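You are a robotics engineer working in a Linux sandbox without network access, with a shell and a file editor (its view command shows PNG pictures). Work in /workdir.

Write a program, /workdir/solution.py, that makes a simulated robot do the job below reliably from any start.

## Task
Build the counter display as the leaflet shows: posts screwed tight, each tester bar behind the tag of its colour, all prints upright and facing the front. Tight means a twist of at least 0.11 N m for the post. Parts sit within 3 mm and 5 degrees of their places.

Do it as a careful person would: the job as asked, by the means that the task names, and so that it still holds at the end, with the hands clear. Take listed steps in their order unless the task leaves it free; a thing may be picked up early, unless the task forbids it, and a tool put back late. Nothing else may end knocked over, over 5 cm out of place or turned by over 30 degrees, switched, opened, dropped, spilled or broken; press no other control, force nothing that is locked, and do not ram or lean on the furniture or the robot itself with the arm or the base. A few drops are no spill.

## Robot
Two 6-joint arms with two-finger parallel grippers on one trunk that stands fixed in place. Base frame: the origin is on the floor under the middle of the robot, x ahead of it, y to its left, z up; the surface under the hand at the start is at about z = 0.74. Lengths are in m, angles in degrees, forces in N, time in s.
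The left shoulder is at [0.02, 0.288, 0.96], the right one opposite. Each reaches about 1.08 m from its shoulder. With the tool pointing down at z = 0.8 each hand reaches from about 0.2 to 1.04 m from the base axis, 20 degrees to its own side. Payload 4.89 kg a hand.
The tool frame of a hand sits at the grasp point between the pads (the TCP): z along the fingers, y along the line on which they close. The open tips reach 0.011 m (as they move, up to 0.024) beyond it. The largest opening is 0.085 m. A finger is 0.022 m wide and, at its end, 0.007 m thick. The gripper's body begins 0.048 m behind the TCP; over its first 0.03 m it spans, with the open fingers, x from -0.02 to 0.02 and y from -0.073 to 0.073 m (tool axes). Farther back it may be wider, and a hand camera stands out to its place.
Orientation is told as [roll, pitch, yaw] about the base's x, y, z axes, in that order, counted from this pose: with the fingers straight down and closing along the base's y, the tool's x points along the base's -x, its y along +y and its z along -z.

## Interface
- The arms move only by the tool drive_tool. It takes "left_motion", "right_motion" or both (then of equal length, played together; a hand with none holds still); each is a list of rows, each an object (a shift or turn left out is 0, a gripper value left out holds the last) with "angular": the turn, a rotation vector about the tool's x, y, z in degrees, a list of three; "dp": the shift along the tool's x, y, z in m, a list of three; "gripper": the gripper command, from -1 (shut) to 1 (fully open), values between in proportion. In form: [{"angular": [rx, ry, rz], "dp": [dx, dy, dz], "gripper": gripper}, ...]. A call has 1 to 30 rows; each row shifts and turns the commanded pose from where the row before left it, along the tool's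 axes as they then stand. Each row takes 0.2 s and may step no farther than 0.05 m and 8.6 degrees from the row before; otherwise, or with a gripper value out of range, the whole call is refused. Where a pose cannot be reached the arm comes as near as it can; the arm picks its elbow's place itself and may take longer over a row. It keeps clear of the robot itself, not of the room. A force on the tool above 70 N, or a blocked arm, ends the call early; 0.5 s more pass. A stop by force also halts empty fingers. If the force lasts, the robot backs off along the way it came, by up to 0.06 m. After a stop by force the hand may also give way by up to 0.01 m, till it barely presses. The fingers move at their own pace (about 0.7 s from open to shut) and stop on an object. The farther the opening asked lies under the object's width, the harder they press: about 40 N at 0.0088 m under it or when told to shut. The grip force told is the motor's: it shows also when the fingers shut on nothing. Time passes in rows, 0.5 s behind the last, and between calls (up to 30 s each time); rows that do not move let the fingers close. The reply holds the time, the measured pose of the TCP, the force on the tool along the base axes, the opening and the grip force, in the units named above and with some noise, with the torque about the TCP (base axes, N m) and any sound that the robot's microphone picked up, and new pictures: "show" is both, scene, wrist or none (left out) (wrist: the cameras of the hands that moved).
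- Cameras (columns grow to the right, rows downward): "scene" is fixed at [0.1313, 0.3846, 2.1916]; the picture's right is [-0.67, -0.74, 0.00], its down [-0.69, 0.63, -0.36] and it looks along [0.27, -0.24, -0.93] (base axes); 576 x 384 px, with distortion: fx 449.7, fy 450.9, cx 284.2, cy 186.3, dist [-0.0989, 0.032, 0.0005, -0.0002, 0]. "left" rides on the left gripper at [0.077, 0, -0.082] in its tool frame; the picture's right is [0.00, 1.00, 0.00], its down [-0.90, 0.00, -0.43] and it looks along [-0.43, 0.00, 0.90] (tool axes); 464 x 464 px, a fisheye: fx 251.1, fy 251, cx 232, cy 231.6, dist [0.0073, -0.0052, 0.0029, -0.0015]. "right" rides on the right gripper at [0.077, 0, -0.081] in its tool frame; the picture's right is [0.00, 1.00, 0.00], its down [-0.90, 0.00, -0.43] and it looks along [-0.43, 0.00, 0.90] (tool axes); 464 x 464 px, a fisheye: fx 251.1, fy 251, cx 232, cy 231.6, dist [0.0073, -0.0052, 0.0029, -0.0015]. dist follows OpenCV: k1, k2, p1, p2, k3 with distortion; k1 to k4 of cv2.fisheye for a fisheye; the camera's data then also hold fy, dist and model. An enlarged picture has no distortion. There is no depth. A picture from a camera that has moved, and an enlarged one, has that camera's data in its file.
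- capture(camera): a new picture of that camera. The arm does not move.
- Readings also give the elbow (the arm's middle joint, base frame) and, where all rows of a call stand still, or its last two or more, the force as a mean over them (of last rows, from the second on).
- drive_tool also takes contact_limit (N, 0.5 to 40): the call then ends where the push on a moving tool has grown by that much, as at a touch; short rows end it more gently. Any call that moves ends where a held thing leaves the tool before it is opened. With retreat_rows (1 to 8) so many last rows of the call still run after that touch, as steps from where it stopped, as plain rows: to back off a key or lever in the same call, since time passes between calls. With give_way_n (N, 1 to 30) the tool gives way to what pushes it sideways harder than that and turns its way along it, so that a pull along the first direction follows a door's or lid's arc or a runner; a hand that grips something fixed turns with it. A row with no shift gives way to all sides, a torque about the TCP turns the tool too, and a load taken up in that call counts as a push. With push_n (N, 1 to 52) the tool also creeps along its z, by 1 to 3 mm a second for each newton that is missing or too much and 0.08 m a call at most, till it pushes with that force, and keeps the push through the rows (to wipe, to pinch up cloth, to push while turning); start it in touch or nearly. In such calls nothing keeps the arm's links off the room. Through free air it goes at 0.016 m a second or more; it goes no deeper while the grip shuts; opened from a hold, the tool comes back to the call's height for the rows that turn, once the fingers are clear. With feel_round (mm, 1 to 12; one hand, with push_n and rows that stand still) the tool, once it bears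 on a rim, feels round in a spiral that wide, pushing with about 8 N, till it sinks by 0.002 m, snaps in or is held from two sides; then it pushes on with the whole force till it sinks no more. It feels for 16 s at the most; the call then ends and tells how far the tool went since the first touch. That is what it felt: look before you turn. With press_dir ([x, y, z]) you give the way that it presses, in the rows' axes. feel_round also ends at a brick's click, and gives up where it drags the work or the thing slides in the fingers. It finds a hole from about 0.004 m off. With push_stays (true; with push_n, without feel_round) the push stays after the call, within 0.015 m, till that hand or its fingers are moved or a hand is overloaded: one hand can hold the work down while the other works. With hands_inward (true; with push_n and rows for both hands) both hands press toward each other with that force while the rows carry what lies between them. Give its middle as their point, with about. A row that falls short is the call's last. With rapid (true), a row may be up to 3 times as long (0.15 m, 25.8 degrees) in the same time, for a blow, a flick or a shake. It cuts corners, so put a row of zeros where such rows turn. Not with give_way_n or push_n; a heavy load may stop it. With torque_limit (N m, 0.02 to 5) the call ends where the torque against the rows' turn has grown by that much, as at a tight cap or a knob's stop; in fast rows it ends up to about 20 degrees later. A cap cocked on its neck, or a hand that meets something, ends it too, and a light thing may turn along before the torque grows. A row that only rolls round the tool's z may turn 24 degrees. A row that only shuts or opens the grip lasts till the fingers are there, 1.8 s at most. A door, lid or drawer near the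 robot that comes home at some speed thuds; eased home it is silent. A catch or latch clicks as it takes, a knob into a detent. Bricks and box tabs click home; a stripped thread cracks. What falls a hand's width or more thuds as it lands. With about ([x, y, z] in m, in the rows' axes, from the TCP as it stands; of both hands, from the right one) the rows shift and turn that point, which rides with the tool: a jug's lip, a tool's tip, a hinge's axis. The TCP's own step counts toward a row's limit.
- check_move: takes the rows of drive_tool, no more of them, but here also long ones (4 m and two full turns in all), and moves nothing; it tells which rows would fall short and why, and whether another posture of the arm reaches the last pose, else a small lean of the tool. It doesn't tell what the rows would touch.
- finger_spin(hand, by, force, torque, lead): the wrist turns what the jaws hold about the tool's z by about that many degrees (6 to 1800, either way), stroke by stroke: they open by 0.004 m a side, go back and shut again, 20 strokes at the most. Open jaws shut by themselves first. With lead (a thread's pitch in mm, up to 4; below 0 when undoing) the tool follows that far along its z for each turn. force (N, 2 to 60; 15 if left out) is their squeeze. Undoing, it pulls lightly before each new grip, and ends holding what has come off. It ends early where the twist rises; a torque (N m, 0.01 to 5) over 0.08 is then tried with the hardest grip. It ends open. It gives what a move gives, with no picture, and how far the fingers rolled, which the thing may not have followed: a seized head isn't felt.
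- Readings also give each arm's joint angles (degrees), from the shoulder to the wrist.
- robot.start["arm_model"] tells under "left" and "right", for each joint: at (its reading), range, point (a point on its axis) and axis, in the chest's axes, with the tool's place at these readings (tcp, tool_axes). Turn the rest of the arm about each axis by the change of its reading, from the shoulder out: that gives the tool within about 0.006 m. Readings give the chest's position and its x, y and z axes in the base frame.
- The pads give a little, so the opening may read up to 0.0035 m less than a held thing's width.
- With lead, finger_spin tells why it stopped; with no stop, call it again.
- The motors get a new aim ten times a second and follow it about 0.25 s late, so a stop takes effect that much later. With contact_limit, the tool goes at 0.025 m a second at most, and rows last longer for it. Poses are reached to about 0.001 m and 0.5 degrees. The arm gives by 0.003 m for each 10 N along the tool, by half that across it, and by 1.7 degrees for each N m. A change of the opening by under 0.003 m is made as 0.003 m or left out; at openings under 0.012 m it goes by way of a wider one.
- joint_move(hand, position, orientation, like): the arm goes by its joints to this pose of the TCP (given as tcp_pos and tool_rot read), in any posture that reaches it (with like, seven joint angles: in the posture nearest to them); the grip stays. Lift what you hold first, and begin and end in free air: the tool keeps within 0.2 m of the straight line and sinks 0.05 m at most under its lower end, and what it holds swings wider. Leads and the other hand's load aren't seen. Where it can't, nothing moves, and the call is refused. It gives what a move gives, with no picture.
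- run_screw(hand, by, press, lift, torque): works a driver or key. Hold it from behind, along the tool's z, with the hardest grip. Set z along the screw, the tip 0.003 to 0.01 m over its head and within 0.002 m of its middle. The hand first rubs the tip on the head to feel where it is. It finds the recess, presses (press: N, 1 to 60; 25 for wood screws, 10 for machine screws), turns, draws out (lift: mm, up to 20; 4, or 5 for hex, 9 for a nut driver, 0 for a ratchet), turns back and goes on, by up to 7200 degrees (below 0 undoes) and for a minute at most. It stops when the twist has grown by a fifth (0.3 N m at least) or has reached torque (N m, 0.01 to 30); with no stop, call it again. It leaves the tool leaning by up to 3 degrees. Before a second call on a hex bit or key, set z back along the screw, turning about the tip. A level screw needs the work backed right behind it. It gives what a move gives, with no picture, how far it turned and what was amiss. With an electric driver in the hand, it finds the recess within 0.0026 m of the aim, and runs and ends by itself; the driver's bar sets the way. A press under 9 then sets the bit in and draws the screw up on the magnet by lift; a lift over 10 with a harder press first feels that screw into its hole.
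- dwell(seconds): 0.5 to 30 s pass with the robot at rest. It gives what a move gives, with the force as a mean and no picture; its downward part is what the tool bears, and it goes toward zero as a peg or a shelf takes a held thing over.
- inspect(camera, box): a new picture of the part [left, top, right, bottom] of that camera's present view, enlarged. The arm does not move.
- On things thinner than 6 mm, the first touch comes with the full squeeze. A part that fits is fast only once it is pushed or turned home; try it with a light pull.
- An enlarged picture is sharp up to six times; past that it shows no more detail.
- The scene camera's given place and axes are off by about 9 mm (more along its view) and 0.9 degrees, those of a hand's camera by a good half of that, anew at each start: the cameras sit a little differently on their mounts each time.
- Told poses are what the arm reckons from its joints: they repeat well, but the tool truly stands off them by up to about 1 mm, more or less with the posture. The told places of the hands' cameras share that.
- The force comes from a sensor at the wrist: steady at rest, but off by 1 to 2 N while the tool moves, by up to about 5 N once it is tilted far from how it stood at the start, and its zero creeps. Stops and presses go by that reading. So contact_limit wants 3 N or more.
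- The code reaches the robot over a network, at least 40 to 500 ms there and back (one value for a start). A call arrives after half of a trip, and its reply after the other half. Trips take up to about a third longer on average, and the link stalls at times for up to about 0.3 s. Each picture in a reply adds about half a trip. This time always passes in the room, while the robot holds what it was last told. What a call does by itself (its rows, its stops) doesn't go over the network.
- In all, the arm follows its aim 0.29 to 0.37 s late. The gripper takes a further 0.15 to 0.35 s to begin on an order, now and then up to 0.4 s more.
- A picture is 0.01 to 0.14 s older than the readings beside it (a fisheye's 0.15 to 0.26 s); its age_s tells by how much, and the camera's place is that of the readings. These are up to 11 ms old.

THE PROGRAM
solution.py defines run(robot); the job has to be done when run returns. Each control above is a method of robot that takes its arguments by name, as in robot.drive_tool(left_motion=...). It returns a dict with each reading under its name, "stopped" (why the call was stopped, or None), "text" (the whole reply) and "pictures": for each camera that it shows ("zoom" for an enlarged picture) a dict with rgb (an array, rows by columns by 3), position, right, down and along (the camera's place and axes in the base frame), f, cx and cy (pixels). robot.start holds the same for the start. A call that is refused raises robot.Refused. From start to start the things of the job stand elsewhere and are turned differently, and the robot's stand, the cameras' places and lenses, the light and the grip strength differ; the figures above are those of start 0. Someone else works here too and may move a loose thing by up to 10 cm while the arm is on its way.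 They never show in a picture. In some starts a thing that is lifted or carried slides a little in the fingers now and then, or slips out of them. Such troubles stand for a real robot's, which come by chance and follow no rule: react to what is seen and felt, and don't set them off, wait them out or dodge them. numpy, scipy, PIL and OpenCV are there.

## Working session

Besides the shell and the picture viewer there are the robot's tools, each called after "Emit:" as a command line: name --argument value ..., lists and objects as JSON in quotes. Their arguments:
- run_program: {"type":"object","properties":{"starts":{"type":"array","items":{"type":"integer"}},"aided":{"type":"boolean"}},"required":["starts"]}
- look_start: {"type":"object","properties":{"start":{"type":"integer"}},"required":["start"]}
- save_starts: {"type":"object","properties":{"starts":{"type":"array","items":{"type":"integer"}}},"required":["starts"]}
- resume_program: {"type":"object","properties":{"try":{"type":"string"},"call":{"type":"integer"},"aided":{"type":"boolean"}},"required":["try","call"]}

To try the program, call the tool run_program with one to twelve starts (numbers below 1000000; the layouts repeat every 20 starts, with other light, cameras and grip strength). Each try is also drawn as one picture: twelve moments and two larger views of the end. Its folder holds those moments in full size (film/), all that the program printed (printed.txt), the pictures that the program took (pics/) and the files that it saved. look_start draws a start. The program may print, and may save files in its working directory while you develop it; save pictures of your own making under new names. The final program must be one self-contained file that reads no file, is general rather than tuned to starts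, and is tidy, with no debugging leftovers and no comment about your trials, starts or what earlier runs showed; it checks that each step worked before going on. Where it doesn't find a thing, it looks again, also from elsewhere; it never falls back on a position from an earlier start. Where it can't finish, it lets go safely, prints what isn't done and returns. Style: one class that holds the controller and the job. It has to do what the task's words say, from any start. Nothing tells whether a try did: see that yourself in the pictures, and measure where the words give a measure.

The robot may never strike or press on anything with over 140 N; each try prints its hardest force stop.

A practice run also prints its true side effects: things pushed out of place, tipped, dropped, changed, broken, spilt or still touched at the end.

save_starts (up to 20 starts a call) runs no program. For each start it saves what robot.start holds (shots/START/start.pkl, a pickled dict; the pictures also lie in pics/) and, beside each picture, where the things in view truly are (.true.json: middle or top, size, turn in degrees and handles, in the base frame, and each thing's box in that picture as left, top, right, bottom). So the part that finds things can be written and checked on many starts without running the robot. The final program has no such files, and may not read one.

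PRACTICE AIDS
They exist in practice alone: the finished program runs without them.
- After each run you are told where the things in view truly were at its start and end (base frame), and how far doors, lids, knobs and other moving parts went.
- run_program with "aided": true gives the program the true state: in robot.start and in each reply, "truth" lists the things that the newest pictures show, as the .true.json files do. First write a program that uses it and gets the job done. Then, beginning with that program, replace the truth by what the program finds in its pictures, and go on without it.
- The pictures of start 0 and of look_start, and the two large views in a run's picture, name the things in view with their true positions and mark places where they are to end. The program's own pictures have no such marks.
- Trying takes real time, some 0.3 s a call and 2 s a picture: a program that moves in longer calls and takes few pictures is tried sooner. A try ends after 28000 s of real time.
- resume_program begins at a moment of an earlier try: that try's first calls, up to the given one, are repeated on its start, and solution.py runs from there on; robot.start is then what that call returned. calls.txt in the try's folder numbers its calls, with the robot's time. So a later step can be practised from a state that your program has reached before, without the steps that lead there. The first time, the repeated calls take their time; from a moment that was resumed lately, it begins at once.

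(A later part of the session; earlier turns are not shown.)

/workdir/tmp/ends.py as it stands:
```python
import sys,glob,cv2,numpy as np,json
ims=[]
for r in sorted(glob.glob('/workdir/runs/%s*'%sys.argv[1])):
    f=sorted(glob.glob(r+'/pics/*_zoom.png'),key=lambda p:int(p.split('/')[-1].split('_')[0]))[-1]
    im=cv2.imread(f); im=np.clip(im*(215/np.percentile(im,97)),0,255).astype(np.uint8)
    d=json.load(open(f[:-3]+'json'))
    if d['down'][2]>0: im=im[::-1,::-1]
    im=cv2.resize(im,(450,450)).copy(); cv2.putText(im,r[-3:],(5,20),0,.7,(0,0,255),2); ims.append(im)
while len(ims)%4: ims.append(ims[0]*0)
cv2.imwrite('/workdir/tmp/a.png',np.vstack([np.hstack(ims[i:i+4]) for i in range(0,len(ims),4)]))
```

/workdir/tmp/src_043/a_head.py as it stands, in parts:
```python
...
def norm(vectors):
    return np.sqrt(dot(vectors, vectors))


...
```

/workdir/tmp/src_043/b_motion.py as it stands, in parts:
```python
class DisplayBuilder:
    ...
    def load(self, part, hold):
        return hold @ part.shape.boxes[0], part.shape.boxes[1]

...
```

View /workdir/tmp/a.png

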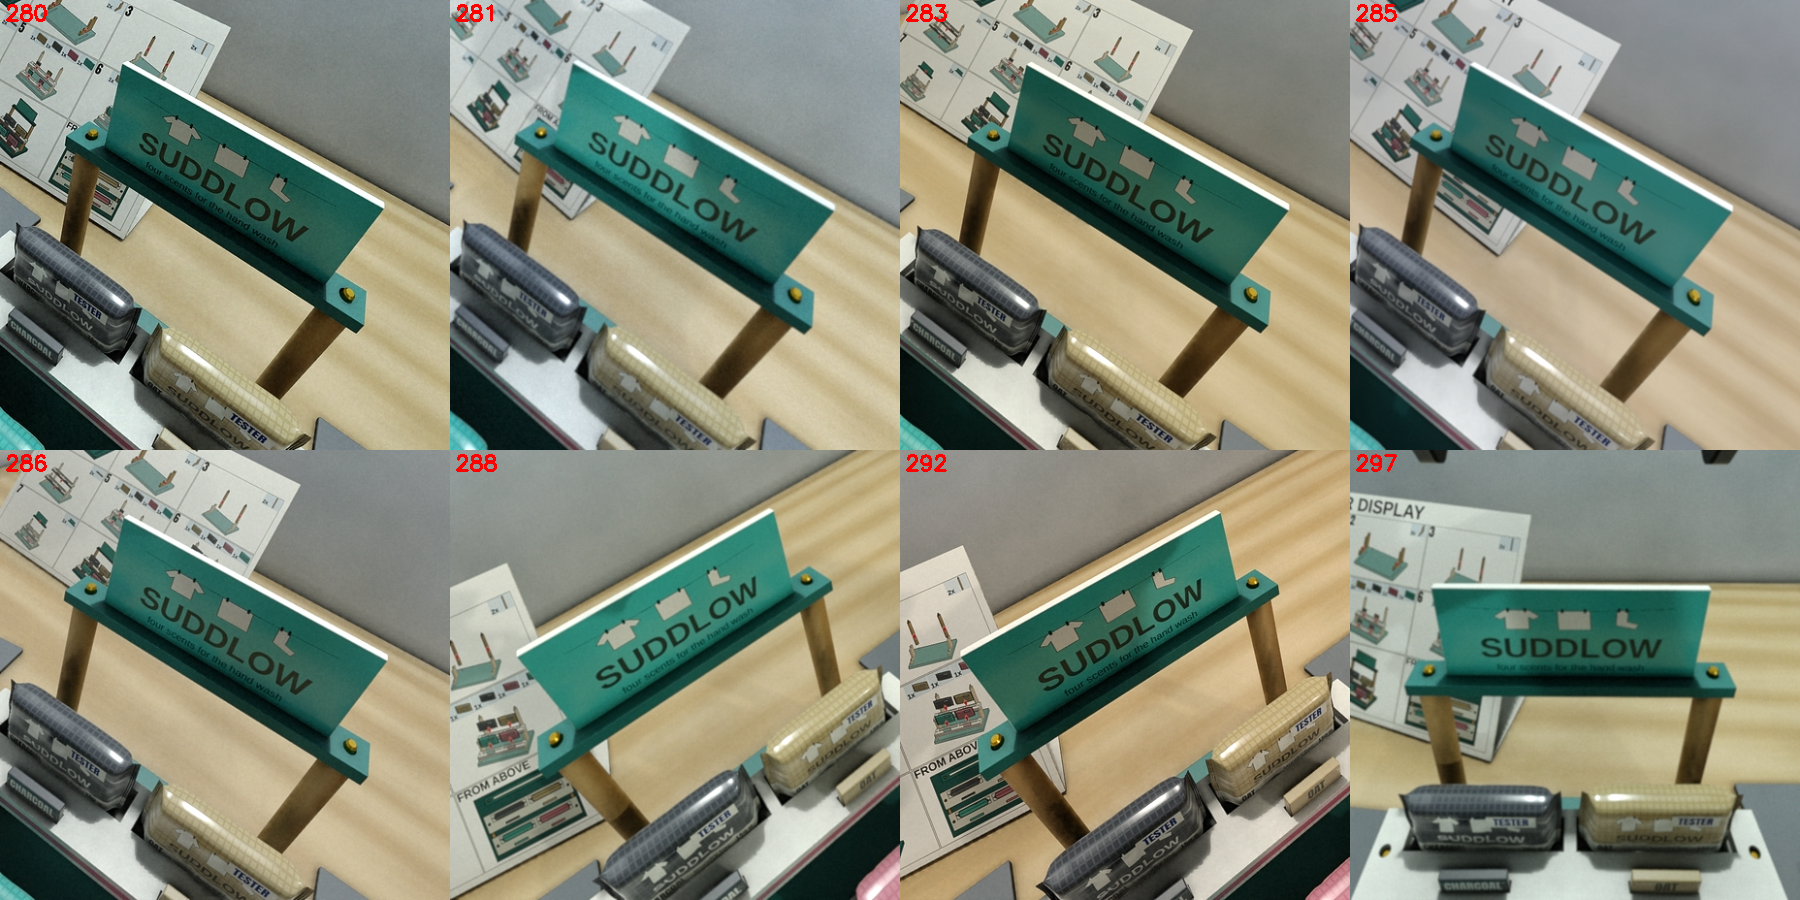

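```bash
cd /workdir; cat > tmp/rows.py <<'E'
import sys,glob,cv2,numpy as np,json
# usage: batch start:postx:midy ...
rows=[]
for a in sys.argv[2:]:
    s,px,my=a.split(':'); b=np.array([float(px)-.082,float(my),.742]); r='/workdir/runs/%s_start%s'%(sys.argv[1],s)
    F=sorted(glob.glob(r+'/pics/*_zoom.png'),key=lambda p:int(p.split('/')[-1].split('_')[0])); D=[json.load(open(f[:-3]+'json')) for f in F]
    row=[]
    for off in [(-.078,.064,.052),(-.078,-.064,.052),(-.006,.064,.112),(-.006,-.064,.112),(-.047,.064,.068),(-.047,-.064,.068),(.025,.064,.128),(.025,-.064,.128)]:
        p=b+off; best=None
        for f,d in zip(F,D):
            v=p-d['position']; al=np.array(d['along'])
            if al[0]>.3 and np.linalg.norm(np.cross(v,al))<.012 and v@al<.3: best=f,d
        if not best: row.append(np.zeros((200,200,3),np.uint8)); continue
        f,d=best; im=cv2.imread(f); im=np.clip(im*(215/np.percentile(im,97)),0,255).astype(np.uint8)
        if d['down'][2]>0: im=im[::-1,::-1]
        im=cv2.resize(im,(200,200),interpolation=cv2.INTER_AREA).copy(); row.append(im)
    cv2.putText(row[0],s,(5,20),0,.7,(0,0,255),2); rows.append(np.hstack(row))
cv2.imwrite('/workdir/tmp/b.png',np.vstack(rows))
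E
python tmp/rows.py 043 280:.675:.028 281:.625:.129 283:.675:-.021 285:.824:-.021 286:.675:.079 288:.775:.08 292:.825:-.021 297:.775:.131
```

```text
(no output)
```

View /workdir/tmp/b.png

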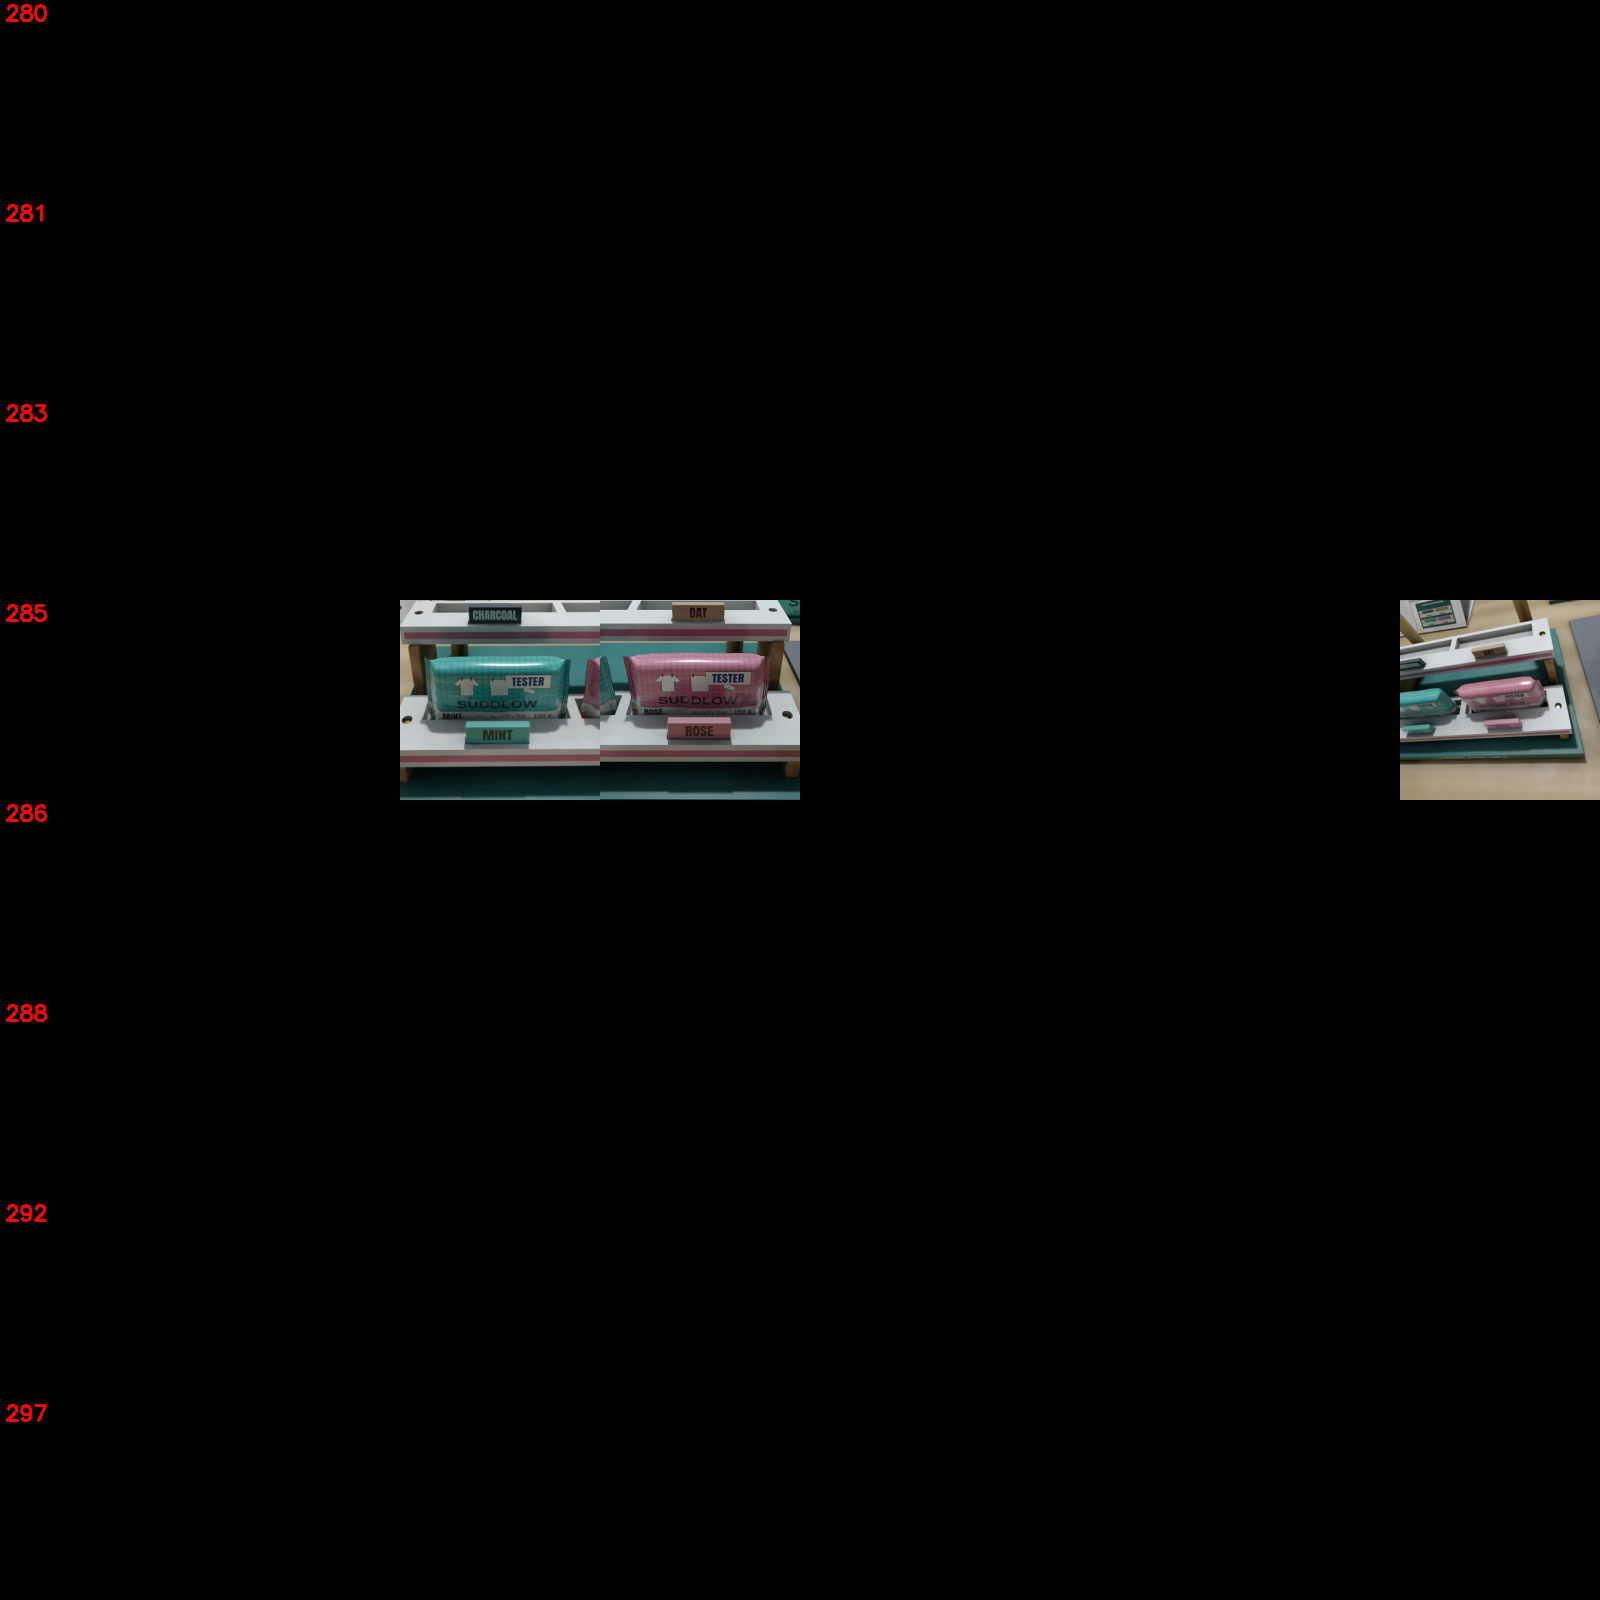

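Emit:
run_program --starts '[282,284,287,289,290,291,293,294,295,296,298,299]'

```text
start 282: the program ran to its end; ended at 1522 s after 479 calls; force stops 0; side effects: none; picture: runs/044_start282/film.png
truly, at the start (base frame, m): stepped cheek middle [0.657, 0.226, 0.801], turned -88.0 degrees; stepped cheek middle [0.659, 0.179, 0.801], turned -88.0 degrees; display shelf middle [0.605, 0.409, 0.757], turned -13.0 degrees; tester soap bar middle [0.599, -0.272, 0.78], turned -89.0 degrees; scent tag middle [0.713, -0.371, 0.763], turned -89.0 degrees; tester soap bar middle [0.711, -0.27, 0.78], turned -89.0 degrees; scent tag middle [0.601, -0.373, 0.763], turned -89.0 degrees; display shelf middle [0.655, 0.3, 0.757], turned 2.0 degrees; tester soap bar middle [0.655, -0.271, 0.78], turned -89.0 degrees; scent tag middle [0.545, -0.374, 0.763], turned -89.0 degrees; tester soap bar middle [0.543, -0.273, 0.78], turned -89.0 degrees; scent tag middle [0.657, -0.372, 0.763], turned -89.0 degrees; header sign middle [0.84, -0.301, 0.792], turned -44.0 degrees; post middle [0.562, -0.441, 0.851], turned 91.0 degrees; post middle [0.642, -0.439, 0.851], turned 91.0 degrees; goods board middle [0.659, -0.331, 0.751], turned -89.0 degrees
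truly, at the end (base frame, m): stepped cheek middle [0.671, -0.158, 0.797], turned -90.0 degrees; stepped cheek middle [0.671, 0.114, 0.797], turned -90.0 degrees; display shelf middle [0.708, -0.022, 0.843], turned -90.0 degrees; tester soap bar middle [0.645, 0.042, 0.81], turned -90.0 degrees; scent tag middle [0.614, 0.041, 0.794], turned -90.0 degrees; tester soap bar middle [0.646, -0.086, 0.81], turned -90.0 degrees; scent tag middle [0.614, -0.087, 0.794], turned -90.0 degrees; display shelf middle [0.634, -0.023, 0.783], turned -90.0 degrees; tester soap bar middle [0.718, 0.042, 0.87], turned -90.0 degrees; scent tag middle [0.688, 0.042, 0.854], turned -90.0 degrees; tester soap bar middle [0.719, -0.084, 0.87], turned -90.0 degrees; scent tag middle [0.688, -0.086, 0.854], turned -90.0 degrees; header sign middle [0.775, -0.022, 0.994], turned -90.0 degrees; post middle [0.775, -0.132, 0.861], turned 93.0 degrees; post middle [0.775, 0.088, 0.861], turned 120.0 degrees; room door lever middle [0.114, 0.622, 1.021], turned to -0.0 degrees (shut 0.0, open 40.0)
truly, parts that move: room door lever turns from 0 (shut) to 40 (open) degrees: -0 at the start, -0 to -0 on the way, -0 at the end

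start 284: the program ran to its end; ended at 1338 s after 470 calls; force stops 0; side effects: none; picture: runs/044_start284/film.png
truly, at the start (base frame, m): stepped cheek middle [0.565, 0.234, 0.801], turned -93.0 degrees; stepped cheek middle [0.562, 0.187, 0.801], turned -93.0 degrees; display shelf middle [0.59, 0.387, 0.757], turned -1.0 degrees; tester soap bar middle [0.499, -0.275, 0.78], turned -90.0 degrees; scent tag middle [0.611, -0.376, 0.763], turned -90.0 degrees; tester soap bar middle [0.611, -0.275, 0.78], turned -90.0 degrees; scent tag middle [0.499, -0.376, 0.763], turned -90.0 degrees; display shelf middle [0.426, 0.198, 0.757], turned -93.0 degrees; tester soap bar middle [0.555, -0.275, 0.78], turned -90.0 degrees; scent tag middle [0.443, -0.376, 0.763], turned -90.0 degrees; tester soap bar middle [0.443, -0.275, 0.78], turned -90.0 degrees; scent tag middle [0.555, -0.376, 0.763], turned -90.0 degrees; header sign middle [0.768, -0.362, 0.791], turned -168.0 degrees; post middle [0.458, -0.443, 0.851], turned 90.0 degrees; post middle [0.538, -0.443, 0.851], turned 90.0 degrees; display base middle [0.593, -0.02, 0.756], turned -90.0 degrees
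truly, at the end (base frame, m): stepped cheek middle [0.57, -0.156, 0.797], turned -90.0 degrees; stepped cheek middle [0.571, 0.115, 0.797], turned -90.0 degrees; display shelf middle [0.606, -0.021, 0.843], turned -90.0 degrees; tester soap bar middle [0.545, 0.043, 0.81], turned -90.0 degrees; scent tag middle [0.514, 0.044, 0.794], turned -91.0 degrees; tester soap bar middle [0.544, -0.084, 0.81], turned -90.0 degrees; scent tag middle [0.512, -0.084, 0.794], turned -90.0 degrees; display shelf middle [0.533, -0.02, 0.783], turned -90.0 degrees; tester soap bar middle [0.618, 0.041, 0.87], turned -90.0 degrees; scent tag middle [0.587, 0.043, 0.854], turned -90.0 degrees; tester soap bar middle [0.617, -0.085, 0.87], turned -90.0 degrees; scent tag middle [0.586, -0.085, 0.854], turned -90.0 degrees; header sign middle [0.673, -0.02, 0.994], turned -90.0 degrees; post middle [0.674, -0.131, 0.861], turned -176.0 degrees; post middle [0.674, 0.089, 0.861], turned -170.0 degrees; shelf board middle [0.568, 0.302, 0.75], turned -93.0 degrees

start 287: the program ran to its end; ended at 1661 s after 532 calls; force stops 0; side effects: none; picture: runs/044_start287/film.png
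truly, at the start (base frame, m): stepped cheek middle [0.569, 0.247, 0.801], turned -88.0 degrees; stepped cheek middle [0.571, 0.2, 0.801], turned -88.0 degrees; display shelf middle [0.563, 0.409, 0.757], turned 2.0 degrees; tester soap bar middle [0.499, -0.275, 0.78], turned -90.0 degrees; scent tag middle [0.611, -0.376, 0.763], turned -90.0 degrees; tester soap bar middle [0.611, -0.275, 0.78], turned -90.0 degrees; scent tag middle [0.499, -0.376, 0.763], turned -90.0 degrees; display shelf middle [0.566, 0.321, 0.757], turned 2.0 degrees; tester soap bar middle [0.555, -0.275, 0.78], turned -90.0 degrees; scent tag middle [0.443, -0.376, 0.763], turned -90.0 degrees; tester soap bar middle [0.443, -0.275, 0.78], turned -90.0 degrees; scent tag middle [0.555, -0.376, 0.763], turned -90.0 degrees; header sign middle [0.799, -0.364, 0.785], turned -105.0 degrees; post middle [0.458, -0.443, 0.851], turned 90.0 degrees; post middle [0.538, -0.443, 0.851], turned 90.0 degrees; goods board middle [0.558, -0.335, 0.751], turned -90.0 degrees
truly, at the end (base frame, m): stepped cheek middle [0.57, -0.156, 0.797], turned -90.0 degrees; stepped cheek middle [0.572, 0.116, 0.797], turned -90.0 degrees; display shelf middle [0.606, -0.021, 0.843], turned -90.0 degrees; tester soap bar middle [0.547, 0.043, 0.81], turned -90.0 degrees; scent tag middle [0.515, 0.043, 0.794], turned -90.0 degrees; tester soap bar middle [0.546, -0.086, 0.81], turned -90.0 degrees; scent tag middle [0.514, -0.085, 0.794], turned -91.0 degrees; display shelf middle [0.535, -0.021, 0.783], turned -90.0 degrees; tester soap bar middle [0.618, 0.045, 0.87], turned -90.0 degrees; scent tag middle [0.587, 0.043, 0.854], turned -91.0 degrees; tester soap bar middle [0.617, -0.086, 0.87], turned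 -90.0 degrees; scent tag middle [0.586, -0.085, 0.854], turned -91.0 degrees; header sign middle [0.675, -0.021, 0.994], turned -90.0 degrees; post middle [0.674, -0.131, 0.861], turned -172.0 degrees; post middle [0.675, 0.089, 0.861], turned 93.0 degrees; shelf board middle [0.567, 0.315, 0.75], turned -88.0 degrees

start 289: the program ran to its end; ended at 1405 s after 479 calls; force stops 0; side effects: none; picture: runs/044_start289/film.png
truly, at the start (base frame, m): stepped cheek middle [0.529, 0.236, 0.801], turned -92.0 degrees; stepped cheek middle [0.528, 0.189, 0.801], turned -92.0 degrees; display shelf middle [0.564, 0.426, 0.757], turned 0.0 degrees; tester soap bar middle [0.499, -0.274, 0.78], turned -90.0 degrees; scent tag middle [0.611, -0.375, 0.763], turned -90.0 degrees; tester soap bar middle [0.611, -0.274, 0.78], turned -90.0 degrees; scent tag middle [0.499, -0.375, 0.763], turned -90.0 degrees; display shelf middle [0.532, 0.31, 0.757], turned -2.0 degrees; tester soap bar middle [0.555, -0.274, 0.78], turned -90.0 degrees; scent tag middle [0.443, -0.375, 0.763], turned -90.0 degrees; tester soap bar middle [0.443, -0.274, 0.78], turned -90.0 degrees; scent tag middle [0.555, -0.375, 0.763], turned -90.0 degrees; header sign middle [0.823, -0.246, 0.785], turned 97.0 degrees; post middle [0.458, -0.442, 0.851], turned 90.0 degrees; post middle [0.538, -0.442, 0.851], turned 90.0 degrees; display base middle [0.593, -0.02, 0.756], turned -90.0 degrees
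truly, at the end (base frame, m): stepped cheek middle [0.572, -0.156, 0.797], turned -90.0 degrees; stepped cheek middle [0.571, 0.116, 0.797], turned -90.0 degrees; display shelf middle [0.607, -0.02, 0.843], turned -90.0 degrees; tester soap bar middle [0.546, 0.043, 0.81], turned -90.0 degrees; scent tag middle [0.515, 0.043, 0.794], turned -90.0 degrees; tester soap bar middle [0.546, -0.085, 0.81], turned -90.0 degrees; scent tag middle [0.515, -0.085, 0.794], turned -90.0 degrees; display shelf middle [0.535, -0.02, 0.783], turned -90.0 degrees; tester soap bar middle [0.618, 0.043, 0.87], turned -90.0 degrees; scent tag middle [0.587, 0.044, 0.854], turned -91.0 degrees; tester soap bar middle [0.618, -0.084, 0.87], turned -90.0 degrees; scent tag middle [0.587, -0.084, 0.854], turned -91.0 degrees; header sign middle [0.674, -0.018, 0.994], turned -90.0 degrees; post middle [0.675, -0.129, 0.861], turned 98.0 degrees; post middle [0.674, 0.091, 0.861], turned 97.0 degrees; shelf board middle [0.531, 0.304, 0.75], turned -92.0 degrees

start 290: the program ran to its end; ended at 1371 s after 476 calls; force stops 0; side effects: none; picture: runs/044_start290/film.png
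truly, at the start (base frame, m): stepped cheek middle [0.529, 0.29, 0.801], turned -89.0 degrees; stepped cheek middle [0.53, 0.243, 0.801], turned -89.0 degrees; display shelf middle [0.557, 0.477, 0.757], turned 19.0 degrees; tester soap bar middle [0.499, -0.225, 0.78], turned -90.0 degrees; scent tag middle [0.611, -0.326, 0.763], turned -90.0 degrees; tester soap bar middle [0.611, -0.225, 0.78], turned -90.0 degrees; scent tag middle [0.499, -0.326, 0.763], turned -90.0 degrees; display shelf middle [0.528, 0.364, 0.757], turned 1.0 degrees; tester soap bar middle [0.555, -0.225, 0.78], turned -90.0 degrees; scent tag middle [0.443, -0.326, 0.763], turned -90.0 degrees; tester soap bar middle [0.443, -0.225, 0.78], turned -90.0 degrees; scent tag middle [0.555, -0.326, 0.763], turned -90.0 degrees; header sign middle [0.798, -0.136, 0.785], turned -85.0 degrees; post middle [0.458, -0.393, 0.851], turned 90.0 degrees; post middle [0.538, -0.393, 0.851], turned 90.0 degrees; display base middle [0.593, 0.03, 0.756], turned -90.0 degrees
truly, at the end (base frame, m): stepped cheek middle [0.572, -0.106, 0.797], turned -90.0 degrees; stepped cheek middle [0.571, 0.166, 0.797], turned -90.0 degrees; display shelf middle [0.608, 0.03, 0.843], turned -90.0 degrees; tester soap bar middle [0.547, 0.095, 0.81], turned -90.0 degrees; scent tag middle [0.515, 0.094, 0.794], turned -90.0 degrees; tester soap bar middle [0.547, -0.034, 0.81], turned -90.0 degrees; scent tag middle [0.515, -0.034, 0.794], turned -90.0 degrees; display shelf middle [0.535, 0.03, 0.783], turned -90.0 degrees; tester soap bar middle [0.619, 0.094, 0.87], turned -89.0 degrees; scent tag middle [0.587, 0.094, 0.854], turned -90.0 degrees; tester soap bar middle [0.618, -0.033, 0.87], turned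 -90.0 degrees; scent tag middle [0.588, -0.034, 0.854], turned -90.0 degrees; header sign middle [0.675, 0.03, 0.994], turned -90.0 degrees; post middle [0.675, -0.08, 0.861], turned -175.0 degrees; post middle [0.675, 0.14, 0.861], turned 92.0 degrees; shelf board middle [0.528, 0.358, 0.75], turned -89.0 degrees

start 291: the program ran to its end; ended at 1576 s after 504 calls; force stops 0; side effects: none; picture: runs/044_start291/film.png
truly, at the start (base frame, m): stepped cheek middle [0.613, 0.298, 0.801], turned -91.0 degrees; stepped cheek middle [0.612, 0.251, 0.801], turned -91.0 degrees; display shelf middle [0.615, 0.46, 0.757], turned -1.0 degrees; tester soap bar middle [0.547, -0.223, 0.78], turned -87.0 degrees; scent tag middle [0.665, -0.318, 0.763], turned -87.0 degrees; tester soap bar middle [0.659, -0.218, 0.78], turned -87.0 degrees; scent tag middle [0.553, -0.324, 0.763], turned -87.0 degrees; display shelf middle [0.614, 0.372, 0.757], turned -1.0 degrees; tester soap bar middle [0.603, -0.22, 0.78], turned -87.0 degrees; scent tag middle [0.497, -0.327, 0.763], turned -87.0 degrees; tester soap bar middle [0.492, -0.226, 0.78], turned -87.0 degrees; scent tag middle [0.609, -0.321, 0.763], turned -87.0 degrees; header sign middle [0.767, -0.324, 0.793], turned 59.0 degrees; post middle [0.515, -0.393, 0.851], turned 93.0 degrees; post middle [0.595, -0.389, 0.851], turned 93.0 degrees; goods board middle [0.609, -0.28, 0.751], turned -87.0 degrees
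truly, at the end (base frame, m): stepped cheek middle [0.621, -0.107, 0.797], turned -90.0 degrees; stepped cheek middle [0.623, 0.165, 0.797], turned -90.0 degrees; display shelf middle [0.659, 0.029, 0.843], turned -90.0 degrees; tester soap bar middle [0.597, 0.093, 0.81], turned -90.0 degrees; scent tag middle [0.566, 0.093, 0.794], turned -90.0 degrees; tester soap bar middle [0.597, -0.036, 0.81], turned -90.0 degrees; scent tag middle [0.565, -0.035, 0.794], turned -90.0 degrees; display shelf middle [0.585, 0.029, 0.783], turned -90.0 degrees; tester soap bar middle [0.67, 0.092, 0.87], turned -90.0 degrees; scent tag middle [0.639, 0.093, 0.854], turned -90.0 degrees; tester soap bar middle [0.67, -0.035, 0.87], turned -90.0 degrees; scent tag middle [0.639, -0.035, 0.854], turned -90.0 degrees; header sign middle [0.726, 0.03, 0.994], turned -91.0 degrees; post middle [0.725, -0.081, 0.861], turned -167.0 degrees; post middle [0.726, 0.139, 0.861], turned 73.0 degrees; shelf board middle [0.614, 0.366, 0.75], turned -91.0 degrees

start 293: the program ran to its end; ended at 1458 s after 489 calls; force stops 0; side effects: none; picture: runs/044_start293/film.png
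truly, at the start (base frame, m): stepped cheek middle [0.639, 0.267, 0.801], turned -97.0 degrees; stepped cheek middle [0.634, 0.221, 0.801], turned -97.0 degrees; display shelf middle [0.603, 0.43, 0.757], turned -176.0 degrees; tester soap bar middle [0.599, -0.275, 0.78], turned -90.0 degrees; scent tag middle [0.711, -0.376, 0.763], turned -90.0 degrees; tester soap bar middle [0.711, -0.275, 0.78], turned -90.0 degrees; scent tag middle [0.599, -0.376, 0.763], turned -90.0 degrees; display shelf middle [0.648, 0.341, 0.757], turned -7.0 degrees; tester soap bar middle [0.655, -0.275, 0.78], turned -90.0 degrees; scent tag middle [0.543, -0.376, 0.763], turned -90.0 degrees; tester soap bar middle [0.543, -0.275, 0.78], turned -90.0 degrees; scent tag middle [0.655, -0.376, 0.763], turned -90.0 degrees; header sign middle [0.867, -0.369, 0.791], turned 18.0 degrees; post middle [0.558, -0.443, 0.851], turned 90.0 degrees; post middle [0.638, -0.443, 0.851], turned 90.0 degrees; display base middle [0.693, -0.02, 0.756], turned -90.0 degrees
truly, at the end (base frame, m): stepped cheek middle [0.671, -0.156, 0.797], turned -90.0 degrees; stepped cheek middle [0.671, 0.116, 0.797], turned -90.0 degrees; display shelf middle [0.706, -0.021, 0.843], turned -90.0 degrees; tester soap bar middle [0.645, 0.043, 0.81], turned -90.0 degrees; scent tag middle [0.614, 0.043, 0.794], turned -90.0 degrees; tester soap bar middle [0.644, -0.085, 0.81], turned -90.0 degrees; scent tag middle [0.613, -0.085, 0.794], turned -90.0 degrees; display shelf middle [0.634, -0.021, 0.783], turned -90.0 degrees; tester soap bar middle [0.717, 0.043, 0.87], turned -90.0 degrees; scent tag middle [0.686, 0.042, 0.854], turned -90.0 degrees; tester soap bar middle [0.717, -0.085, 0.87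], turned -90.0 degrees; scent tag middle [0.686, -0.086, 0.854], turned -90.0 degrees; header sign middle [0.775, -0.02, 0.994], turned -90.0 degrees; post middle [0.775, -0.13, 0.861], turned 91.0 degrees; post middle [0.775, 0.09, 0.861], turned 66.0 degrees; shelf board middle [0.647, 0.335, 0.75], turned -97.0 degrees
truly, parts that move: room door lever turns from 0 (shut) to 40 (open) degrees: -0 at the start, -0 to -0 on the way, -0 at the end

start 294: the program ran to its end; ended at 1572 s after 476 calls; force stops 0; side effects: none; picture: runs/044_start294/film.png
truly, at the start (base frame, m): stepped cheek middle [0.608, 0.377, 0.801], turned -90.0 degrees; stepped cheek middle [0.608, 0.33, 0.801], turned -90.0 degrees; display shelf middle [0.639, 0.57, 0.757], turned 10.0 degrees; tester soap bar middle [0.549, -0.125, 0.78], turned -90.0 degrees; scent tag middle [0.661, -0.226, 0.763], turned -90.0 degrees; tester soap bar middle [0.661, -0.125, 0.78], turned -90.0 degrees; scent tag middle [0.549, -0.226, 0.763], turned -90.0 degrees; display shelf middle [0.608, 0.451, 0.757], turned 0.0 degrees; tester soap bar middle [0.605, -0.125, 0.78], turned -90.0 degrees; scent tag middle [0.493, -0.226, 0.763], turned -90.0 degrees; tester soap bar middle [0.493, -0.125, 0.78], turned -90.0 degrees; scent tag middle [0.605, -0.226, 0.763], turned -90.0 degrees; header sign middle [0.792, -0.189, 0.792], turned -55.0 degrees; post middle [0.508, -0.293, 0.851], turned 90.0 degrees; post middle [0.588, -0.293, 0.851], turned 90.0 degrees; display base middle [0.643, 0.13, 0.756], turned -90.0 degrees
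truly, at the end (base frame, m): stepped cheek middle [0.621, -0.006, 0.797], turned -90.0 degrees; stepped cheek middle [0.622, 0.266, 0.797], turned -90.0 degrees; display shelf middle [0.657, 0.129, 0.843], turned -90.0 degrees; tester soap bar middle [0.596, 0.194, 0.81], turned -90.0 degrees; scent tag middle [0.565, 0.193, 0.794], turned -89.0 degrees; tester soap bar middle [0.597, 0.065, 0.81], turned -90.0 degrees; scent tag middle [0.565, 0.065, 0.794], turned -90.0 degrees; display shelf middle [0.585, 0.13, 0.783], turned -90.0 degrees; tester soap bar middle [0.669, 0.194, 0.87], turned -90.0 degrees; scent tag middle [0.637, 0.193, 0.854], turned -90.0 degrees; tester soap bar middle [0.668, 0.065, 0.87], turned -90.0 degrees; scent tag middle [0.637, 0.065, 0.854], turned -90.0 degrees; header sign middle [0.726, 0.129, 0.994], turned -90.0 degrees; post middle [0.725, 0.019, 0.861], turned 152.0 degrees; post middle [0.727, 0.239, 0.861], turned 132.0 degrees; shelf board middle [0.608, 0.445, 0.75], turned -90.0 degrees

start 295: the program ran to its end; ended at 1429 s after 496 calls; force stops 0; side effects: none; picture: runs/044_start295/film.png
truly, at the start (base frame, m): stepped cheek middle [0.538, 0.231, 0.801], turned -96.0 degrees; stepped cheek middle [0.533, 0.184, 0.801], turned -96.0 degrees; display shelf middle [0.572, 0.424, 0.757], turned 0.0 degrees; tester soap bar middle [0.499, -0.275, 0.78], turned -90.0 degrees; scent tag middle [0.611, -0.376, 0.763], turned -90.0 degrees; tester soap bar middle [0.611, -0.275, 0.78], turned -90.0 degrees; scent tag middle [0.499, -0.376, 0.763], turned -90.0 degrees; display shelf middle [0.559, 0.29, 0.757], turned -11.0 degrees; tester soap bar middle [0.555, -0.275, 0.78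], turned -90.0 degrees; scent tag middle [0.443, -0.376, 0.763], turned -90.0 degrees; tester soap bar middle [0.443, -0.275, 0.78], turned -90.0 degrees; scent tag middle [0.555, -0.376, 0.763], turned -90.0 degrees; header sign middle [0.734, -0.372, 0.792], turned 117.0 degrees; post middle [0.458, -0.443, 0.851], turned 90.0 degrees; post middle [0.538, -0.443, 0.851], turned 90.0 degrees; display base middle [0.593, -0.02, 0.756], turned -90.0 degrees
truly, at the end (base frame, m): stepped cheek middle [0.571, -0.156, 0.797], turned -90.0 degrees; stepped cheek middle [0.571, 0.116, 0.797], turned -90.0 degrees; display shelf middle [0.607, -0.02, 0.843], turned -90.0 degrees; tester soap bar middle [0.545, 0.043, 0.81], turned -90.0 degrees; scent tag middle [0.514, 0.043, 0.794], turned -91.0 degrees; tester soap bar middle [0.545, -0.085, 0.81], turned -90.0 degrees; scent tag middle [0.513, -0.085, 0.794], turned -90.0 degrees; display shelf middle [0.534, -0.021, 0.783], turned -90.0 degrees; tester soap bar middle [0.618, 0.043, 0.87], turned -90.0 degrees; scent tag middle [0.587, 0.045, 0.854], turned -91.0 degrees; tester soap bar middle [0.618, -0.085, 0.87], turned -90.0 degrees; scent tag middle [0.587, -0.083, 0.854], turned -90.0 degrees; header sign middle [0.675, -0.02, 0.994], turned -90.0 degrees; post middle [0.675, -0.13, 0.861], turned 100.0 degrees; post middle [0.676, 0.09, 0.861], turned -175.0 degrees; shelf board middle [0.546, 0.299, 0.75], turned -96.0 degrees

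start 296: the program ran to its end; ended at 1905 s after 676 calls; force stops 0; side effects: none; picture: runs/044_start296/film.png
truly, at the start (base frame, m): stepped cheek middle [0.608, 0.327, 0.801], turned -90.0 degrees; stepped cheek middle [0.608, 0.28, 0.801], turned -90.0 degrees; display shelf middle [0.591, 0.56, 0.754], turned 8.0 degrees; tester soap bar middle [0.549, -0.175, 0.78], turned -90.0 degrees; scent tag middle [0.661, -0.276, 0.763], turned -90.0 degrees; tester soap bar middle [0.661, -0.175, 0.78], turned -90.0 degrees; scent tag middle [0.549, -0.276, 0.763], turned -90.0 degrees; display shelf middle [0.6, 0.408, 0.757], turned 179.0 degrees; tester soap bar middle [0.605, -0.175, 0.78], turned -90.0 degrees; scent tag middle [0.493, -0.276, 0.763], turned -90.0 degrees; tester soap bar middle [0.493, -0.175, 0.78], turned -90.0 degrees; scent tag middle [0.605, -0.276, 0.763], turned -90.0 degrees; header sign middle [0.738, -0.235, 0.793], turned -90.0 degrees; post middle [0.508, -0.343, 0.851], turned 90.0 degrees; post middle [0.588, -0.343, 0.851], turned 90.0 degrees; teal t-shirt middle [0.772, -0.548, 0.775], its own corners (two of the hem, then the upper outer ends) [[0.797, -0.608, 0.741], [0.75, -0.558, 0.741], [0.783, -0.443, 0.741], [0.811, -0.524, 0.741]], the middle of its top edge [0.793, -0.533, 0.817], 17% lying open
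truly, at the end (base frame, m): stepped cheek middle [0.622, -0.057, 0.797], turned -90.0 degrees; stepped cheek middle [0.621, 0.215, 0.797], turned -90.0 degrees; display shelf middle [0.658, 0.079, 0.843], turned -90.0 degrees; tester soap bar middle [0.596, 0.142, 0.81], turned -90.0 degrees; scent tag middle [0.565, 0.142, 0.794], turned -90.0 degrees; tester soap bar middle [0.597, 0.013, 0.81], turned -90.0 degrees; scent tag middle [0.565, 0.014, 0.794], turned -90.0 degrees; display shelf middle [0.585, 0.078, 0.783], turned -90.0 degrees; tester soap bar middle [0.669, 0.144, 0.87], turned -90.0 degrees; scent tag middle [0.638, 0.143, 0.854], turned -91.0 degrees; tester soap bar middle [0.669, 0.016, 0.87], turned -90.0 degrees; scent tag middle [0.639, 0.015, 0.854], turned -90.0 degrees; header sign middle [0.726, 0.08, 0.994], turned -90.0 degrees; post middle [0.726, -0.031, 0.861], turned -175.0 degrees; post middle [0.725, 0.189, 0.861], turned 67.0 degrees; shelf board middle [0.6, 0.364, 0.75], turned -90.0 degrees

start 298: the program ran to its end; ended at 1664 s after 592 calls; force stops 0; side effects: none; picture: runs/044_start298/film.png
truly, at the start (base frame, m): stepped cheek middle [0.598, 0.359, 0.801], turned -88.0 degrees; stepped cheek middle [0.6, 0.313, 0.801], turned -88.0 degrees; display shelf middle [0.592, 0.521, 0.757], turned 2.0 degrees; tester soap bar middle [0.548, -0.171, 0.78], turned -90.0 degrees; scent tag middle [0.661, -0.272, 0.763], turned -90.0 degrees; tester soap bar middle [0.66, -0.171, 0.78], turned -90.0 degrees; scent tag middle [0.549, -0.272, 0.763], turned -90.0 degrees; display shelf middle [0.595, 0.433, 0.757], turned 2.0 degrees; tester soap bar middle [0.604, -0.171, 0.78], turned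 -90.0 degrees; scent tag middle [0.493, -0.273, 0.763], turned -90.0 degrees; tester soap bar middle [0.492, -0.172, 0.78], turned -90.0 degrees; scent tag middle [0.605, -0.272, 0.763], turned -90.0 degrees; header sign middle [0.83, -0.158, 0.791], turned -9.0 degrees; post middle [0.508, -0.34, 0.851], turned 90.0 degrees; post middle [0.588, -0.339, 0.851], turned 90.0 degrees; goods board middle [0.608, -0.231, 0.751], turned -90.0 degrees
truly, at the end (base frame, m): stepped cheek middle [0.621, -0.057, 0.797], turned -90.0 degrees; stepped cheek middle [0.622, 0.215, 0.797], turned -90.0 degrees; display shelf middle [0.657, 0.079, 0.843], turned -90.0 degrees; tester soap bar middle [0.596, 0.143, 0.81], turned -90.0 degrees; scent tag middle [0.565, 0.142, 0.794], turned -90.0 degrees; tester soap bar middle [0.595, 0.014, 0.81], turned -90.0 degrees; scent tag middle [0.565, 0.014, 0.794], turned -90.0 degrees; display shelf middle [0.585, 0.078, 0.783], turned -90.0 degrees; tester soap bar middle [0.668, 0.143, 0.87], turned -90.0 degrees; scent tag middle [0.637, 0.143, 0.854], turned -90.0 degrees; tester soap bar middle [0.667, 0.016, 0.87], turned -90.0 degrees; scent tag middle [0.636, 0.015, 0.854], turned -90.0 degrees; header sign middle [0.724, 0.08, 0.994], turned -90.0 degrees; post middle [0.725, -0.031, 0.861], turned 95.0 degrees; post middle [0.725, 0.189, 0.861], turned 62.0 degrees; shelf board middle [0.595, 0.427, 0.75], turned -88.0 degrees

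start 299: the program ran to its end; ended at 1641 s after 561 calls; force stops 0; side effects: none; picture: runs/044_start299/film.png
truly, at the start (base frame, m): stepped cheek middle [0.622, 0.308, 0.801], turned -89.0 degrees; stepped cheek middle [0.623, 0.261, 0.801], turned -89.0 degrees; display shelf middle [0.618, 0.47, 0.757], turned 1.0 degrees; tester soap bar middle [0.549, -0.225, 0.78], turned -90.0 degrees; scent tag middle [0.661, -0.326, 0.763], turned -90.0 degrees; tester soap bar middle [0.661, -0.225, 0.78], turned -90.0 degrees; scent tag middle [0.549, -0.326, 0.763], turned -90.0 degrees; display shelf middle [0.62, 0.382, 0.757], turned 1.0 degrees; tester soap bar middle [0.605, -0.225, 0.78], turned -90.0 degrees; scent tag middle [0.493, -0.326, 0.763], turned -90.0 degrees; tester soap bar middle [0.493, -0.225, 0.78], turned -90.0 degrees; scent tag middle [0.605, -0.326, 0.763], turned -90.0 degrees; header sign middle [0.816, -0.23, 0.791], turned 177.0 degrees; post middle [0.508, -0.393, 0.851], turned 90.0 degrees; post middle [0.588, -0.393, 0.851], turned 90.0 degrees; display base middle [0.643, 0.03, 0.756], turned -90.0 degrees
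truly, at the end (base frame, m): stepped cheek middle [0.621, -0.107, 0.797], turned -90.0 degrees; stepped cheek middle [0.621, 0.165, 0.797], turned -90.0 degrees; display shelf middle [0.657, 0.029, 0.843], turned -90.0 degrees; tester soap bar middle [0.596, 0.091, 0.81], turned -90.0 degrees; scent tag middle [0.565, 0.092, 0.794], turned -91.0 degrees; tester soap bar middle [0.596, -0.037, 0.81], turned -90.0 degrees; scent tag middle [0.565, -0.036, 0.794], turned -89.0 degrees; display shelf middle [0.585, 0.028, 0.783], turned -90.0 degrees; tester soap bar middle [0.668, 0.093, 0.87], turned -90.0 degrees; scent tag middle [0.637, 0.092, 0.854], turned -90.0 degrees; tester soap bar middle [0.668, -0.035, 0.87], turned -90.0 degrees; scent tag middle [0.637, -0.036, 0.854], turned -90.0 degrees; header sign middle [0.725, 0.03, 0.994], turned -90.0 degrees; post middle [0.725, -0.081, 0.861], turned -177.0 degrees; post middle [0.725, 0.139, 0.861], turned 128.0 degrees; shelf board middle [0.62, 0.376, 0.75], turned -89.0 degrees
```

```bash
cd /workdir; cat runs/044_start*/printed.txt; cat > tmp/rows.py <<'E'
import sys,glob,cv2,numpy as np,json
rows=[]; W,H=200,150
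for a in sys.argv[2:]:
    s,px,my=a.split(':'); b=np.array([float(px)-.082,float(my),.742]); r=glob.glob('/workdir/runs/04[34]_start%s'%s)[0]
    F=sorted(glob.glob(r+'/pics/*_zoom.png'),key=lambda p:int(p.split('/')[-1].split('_')[0])); D=[json.load(open(f[:-3]+'json')) for f in F]
    row=[]
    for x,y,z in [(-.058,.064,.075),(-.058,-.064,.075),(.014,.064,.135),(.014,-.064,.135)]:
        best=None
        u,v=np.meshgrid(np.linspace(.07,-.07,W),np.linspace(.04,-.06,H)); P=b+np.stack([x+0*u,y+u,z+v],-1)
        for f,d in zip(F,D):
            q=P-d['position']; c=q[H//2,W//2]; dep=q@d['along']
            mx,my_=d['cx']+d['f']*(q@d['right'])/dep,d['cy']+d['f']*(q@d['down'])/dep
            inside=((mx>0)&(mx<2*d['cx'])&(my_>0)&(my_<2*d['cy'])&(dep>0))[:H*3//4,W//6:-W//6].mean()
            if c[0]/np.linalg.norm(c)>.5 and inside>.9 and np.linalg.norm(c)<.36: best=f,mx,my_
        if not best: row.append(np.zeros((H,W,3),np.uint8)); continue
        im=cv2.remap(cv2.GaussianBlur(cv2.imread(best[0]),(0,0),.8),np.float32(best[1]),np.float32(best[2]),cv2.INTER_LINEAR)
        row.append(np.clip(im*(225/np.percentile(im,97)),0,255).astype(np.uint8))
    cv2.putText(row[0],s,(3,16),0,.6,(0,0,255),2); rows.append(np.hstack(row))
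n=len(rows)//2
cv2.imwrite('/workdir/tmp/%s.png'%sys.argv[1],np.hstack([np.vstack(rows[:n]),np.vstack(rows[n:])]))
E
python tmp/rows.py b 280:.675:.028 281:.625:.129 282:.775:-.022 283:.675:-.021 284:.674:-.021 285:.824:-.021 286:.675:.079 287:.675:-.021 288:.775:.08 289:.675:-.019 290:.675:.03 291:.725:.029 292:.825:-.021 293:.775:-.02 294:.726:.129 295:.675:-.02 296:.725:.079 297:.775:.131 298:.725:.079 299:.725:.029; python tmp/ends.py 044; python -c "
import cv2; im=cv2.imread('tmp/a.png'); cv2.imwrite('tmp/a.png',cv2.resize(im,None,fx=.66,fy=.66,interpolation=cv2.INTER_AREA))"
```

```text
(no output)
```

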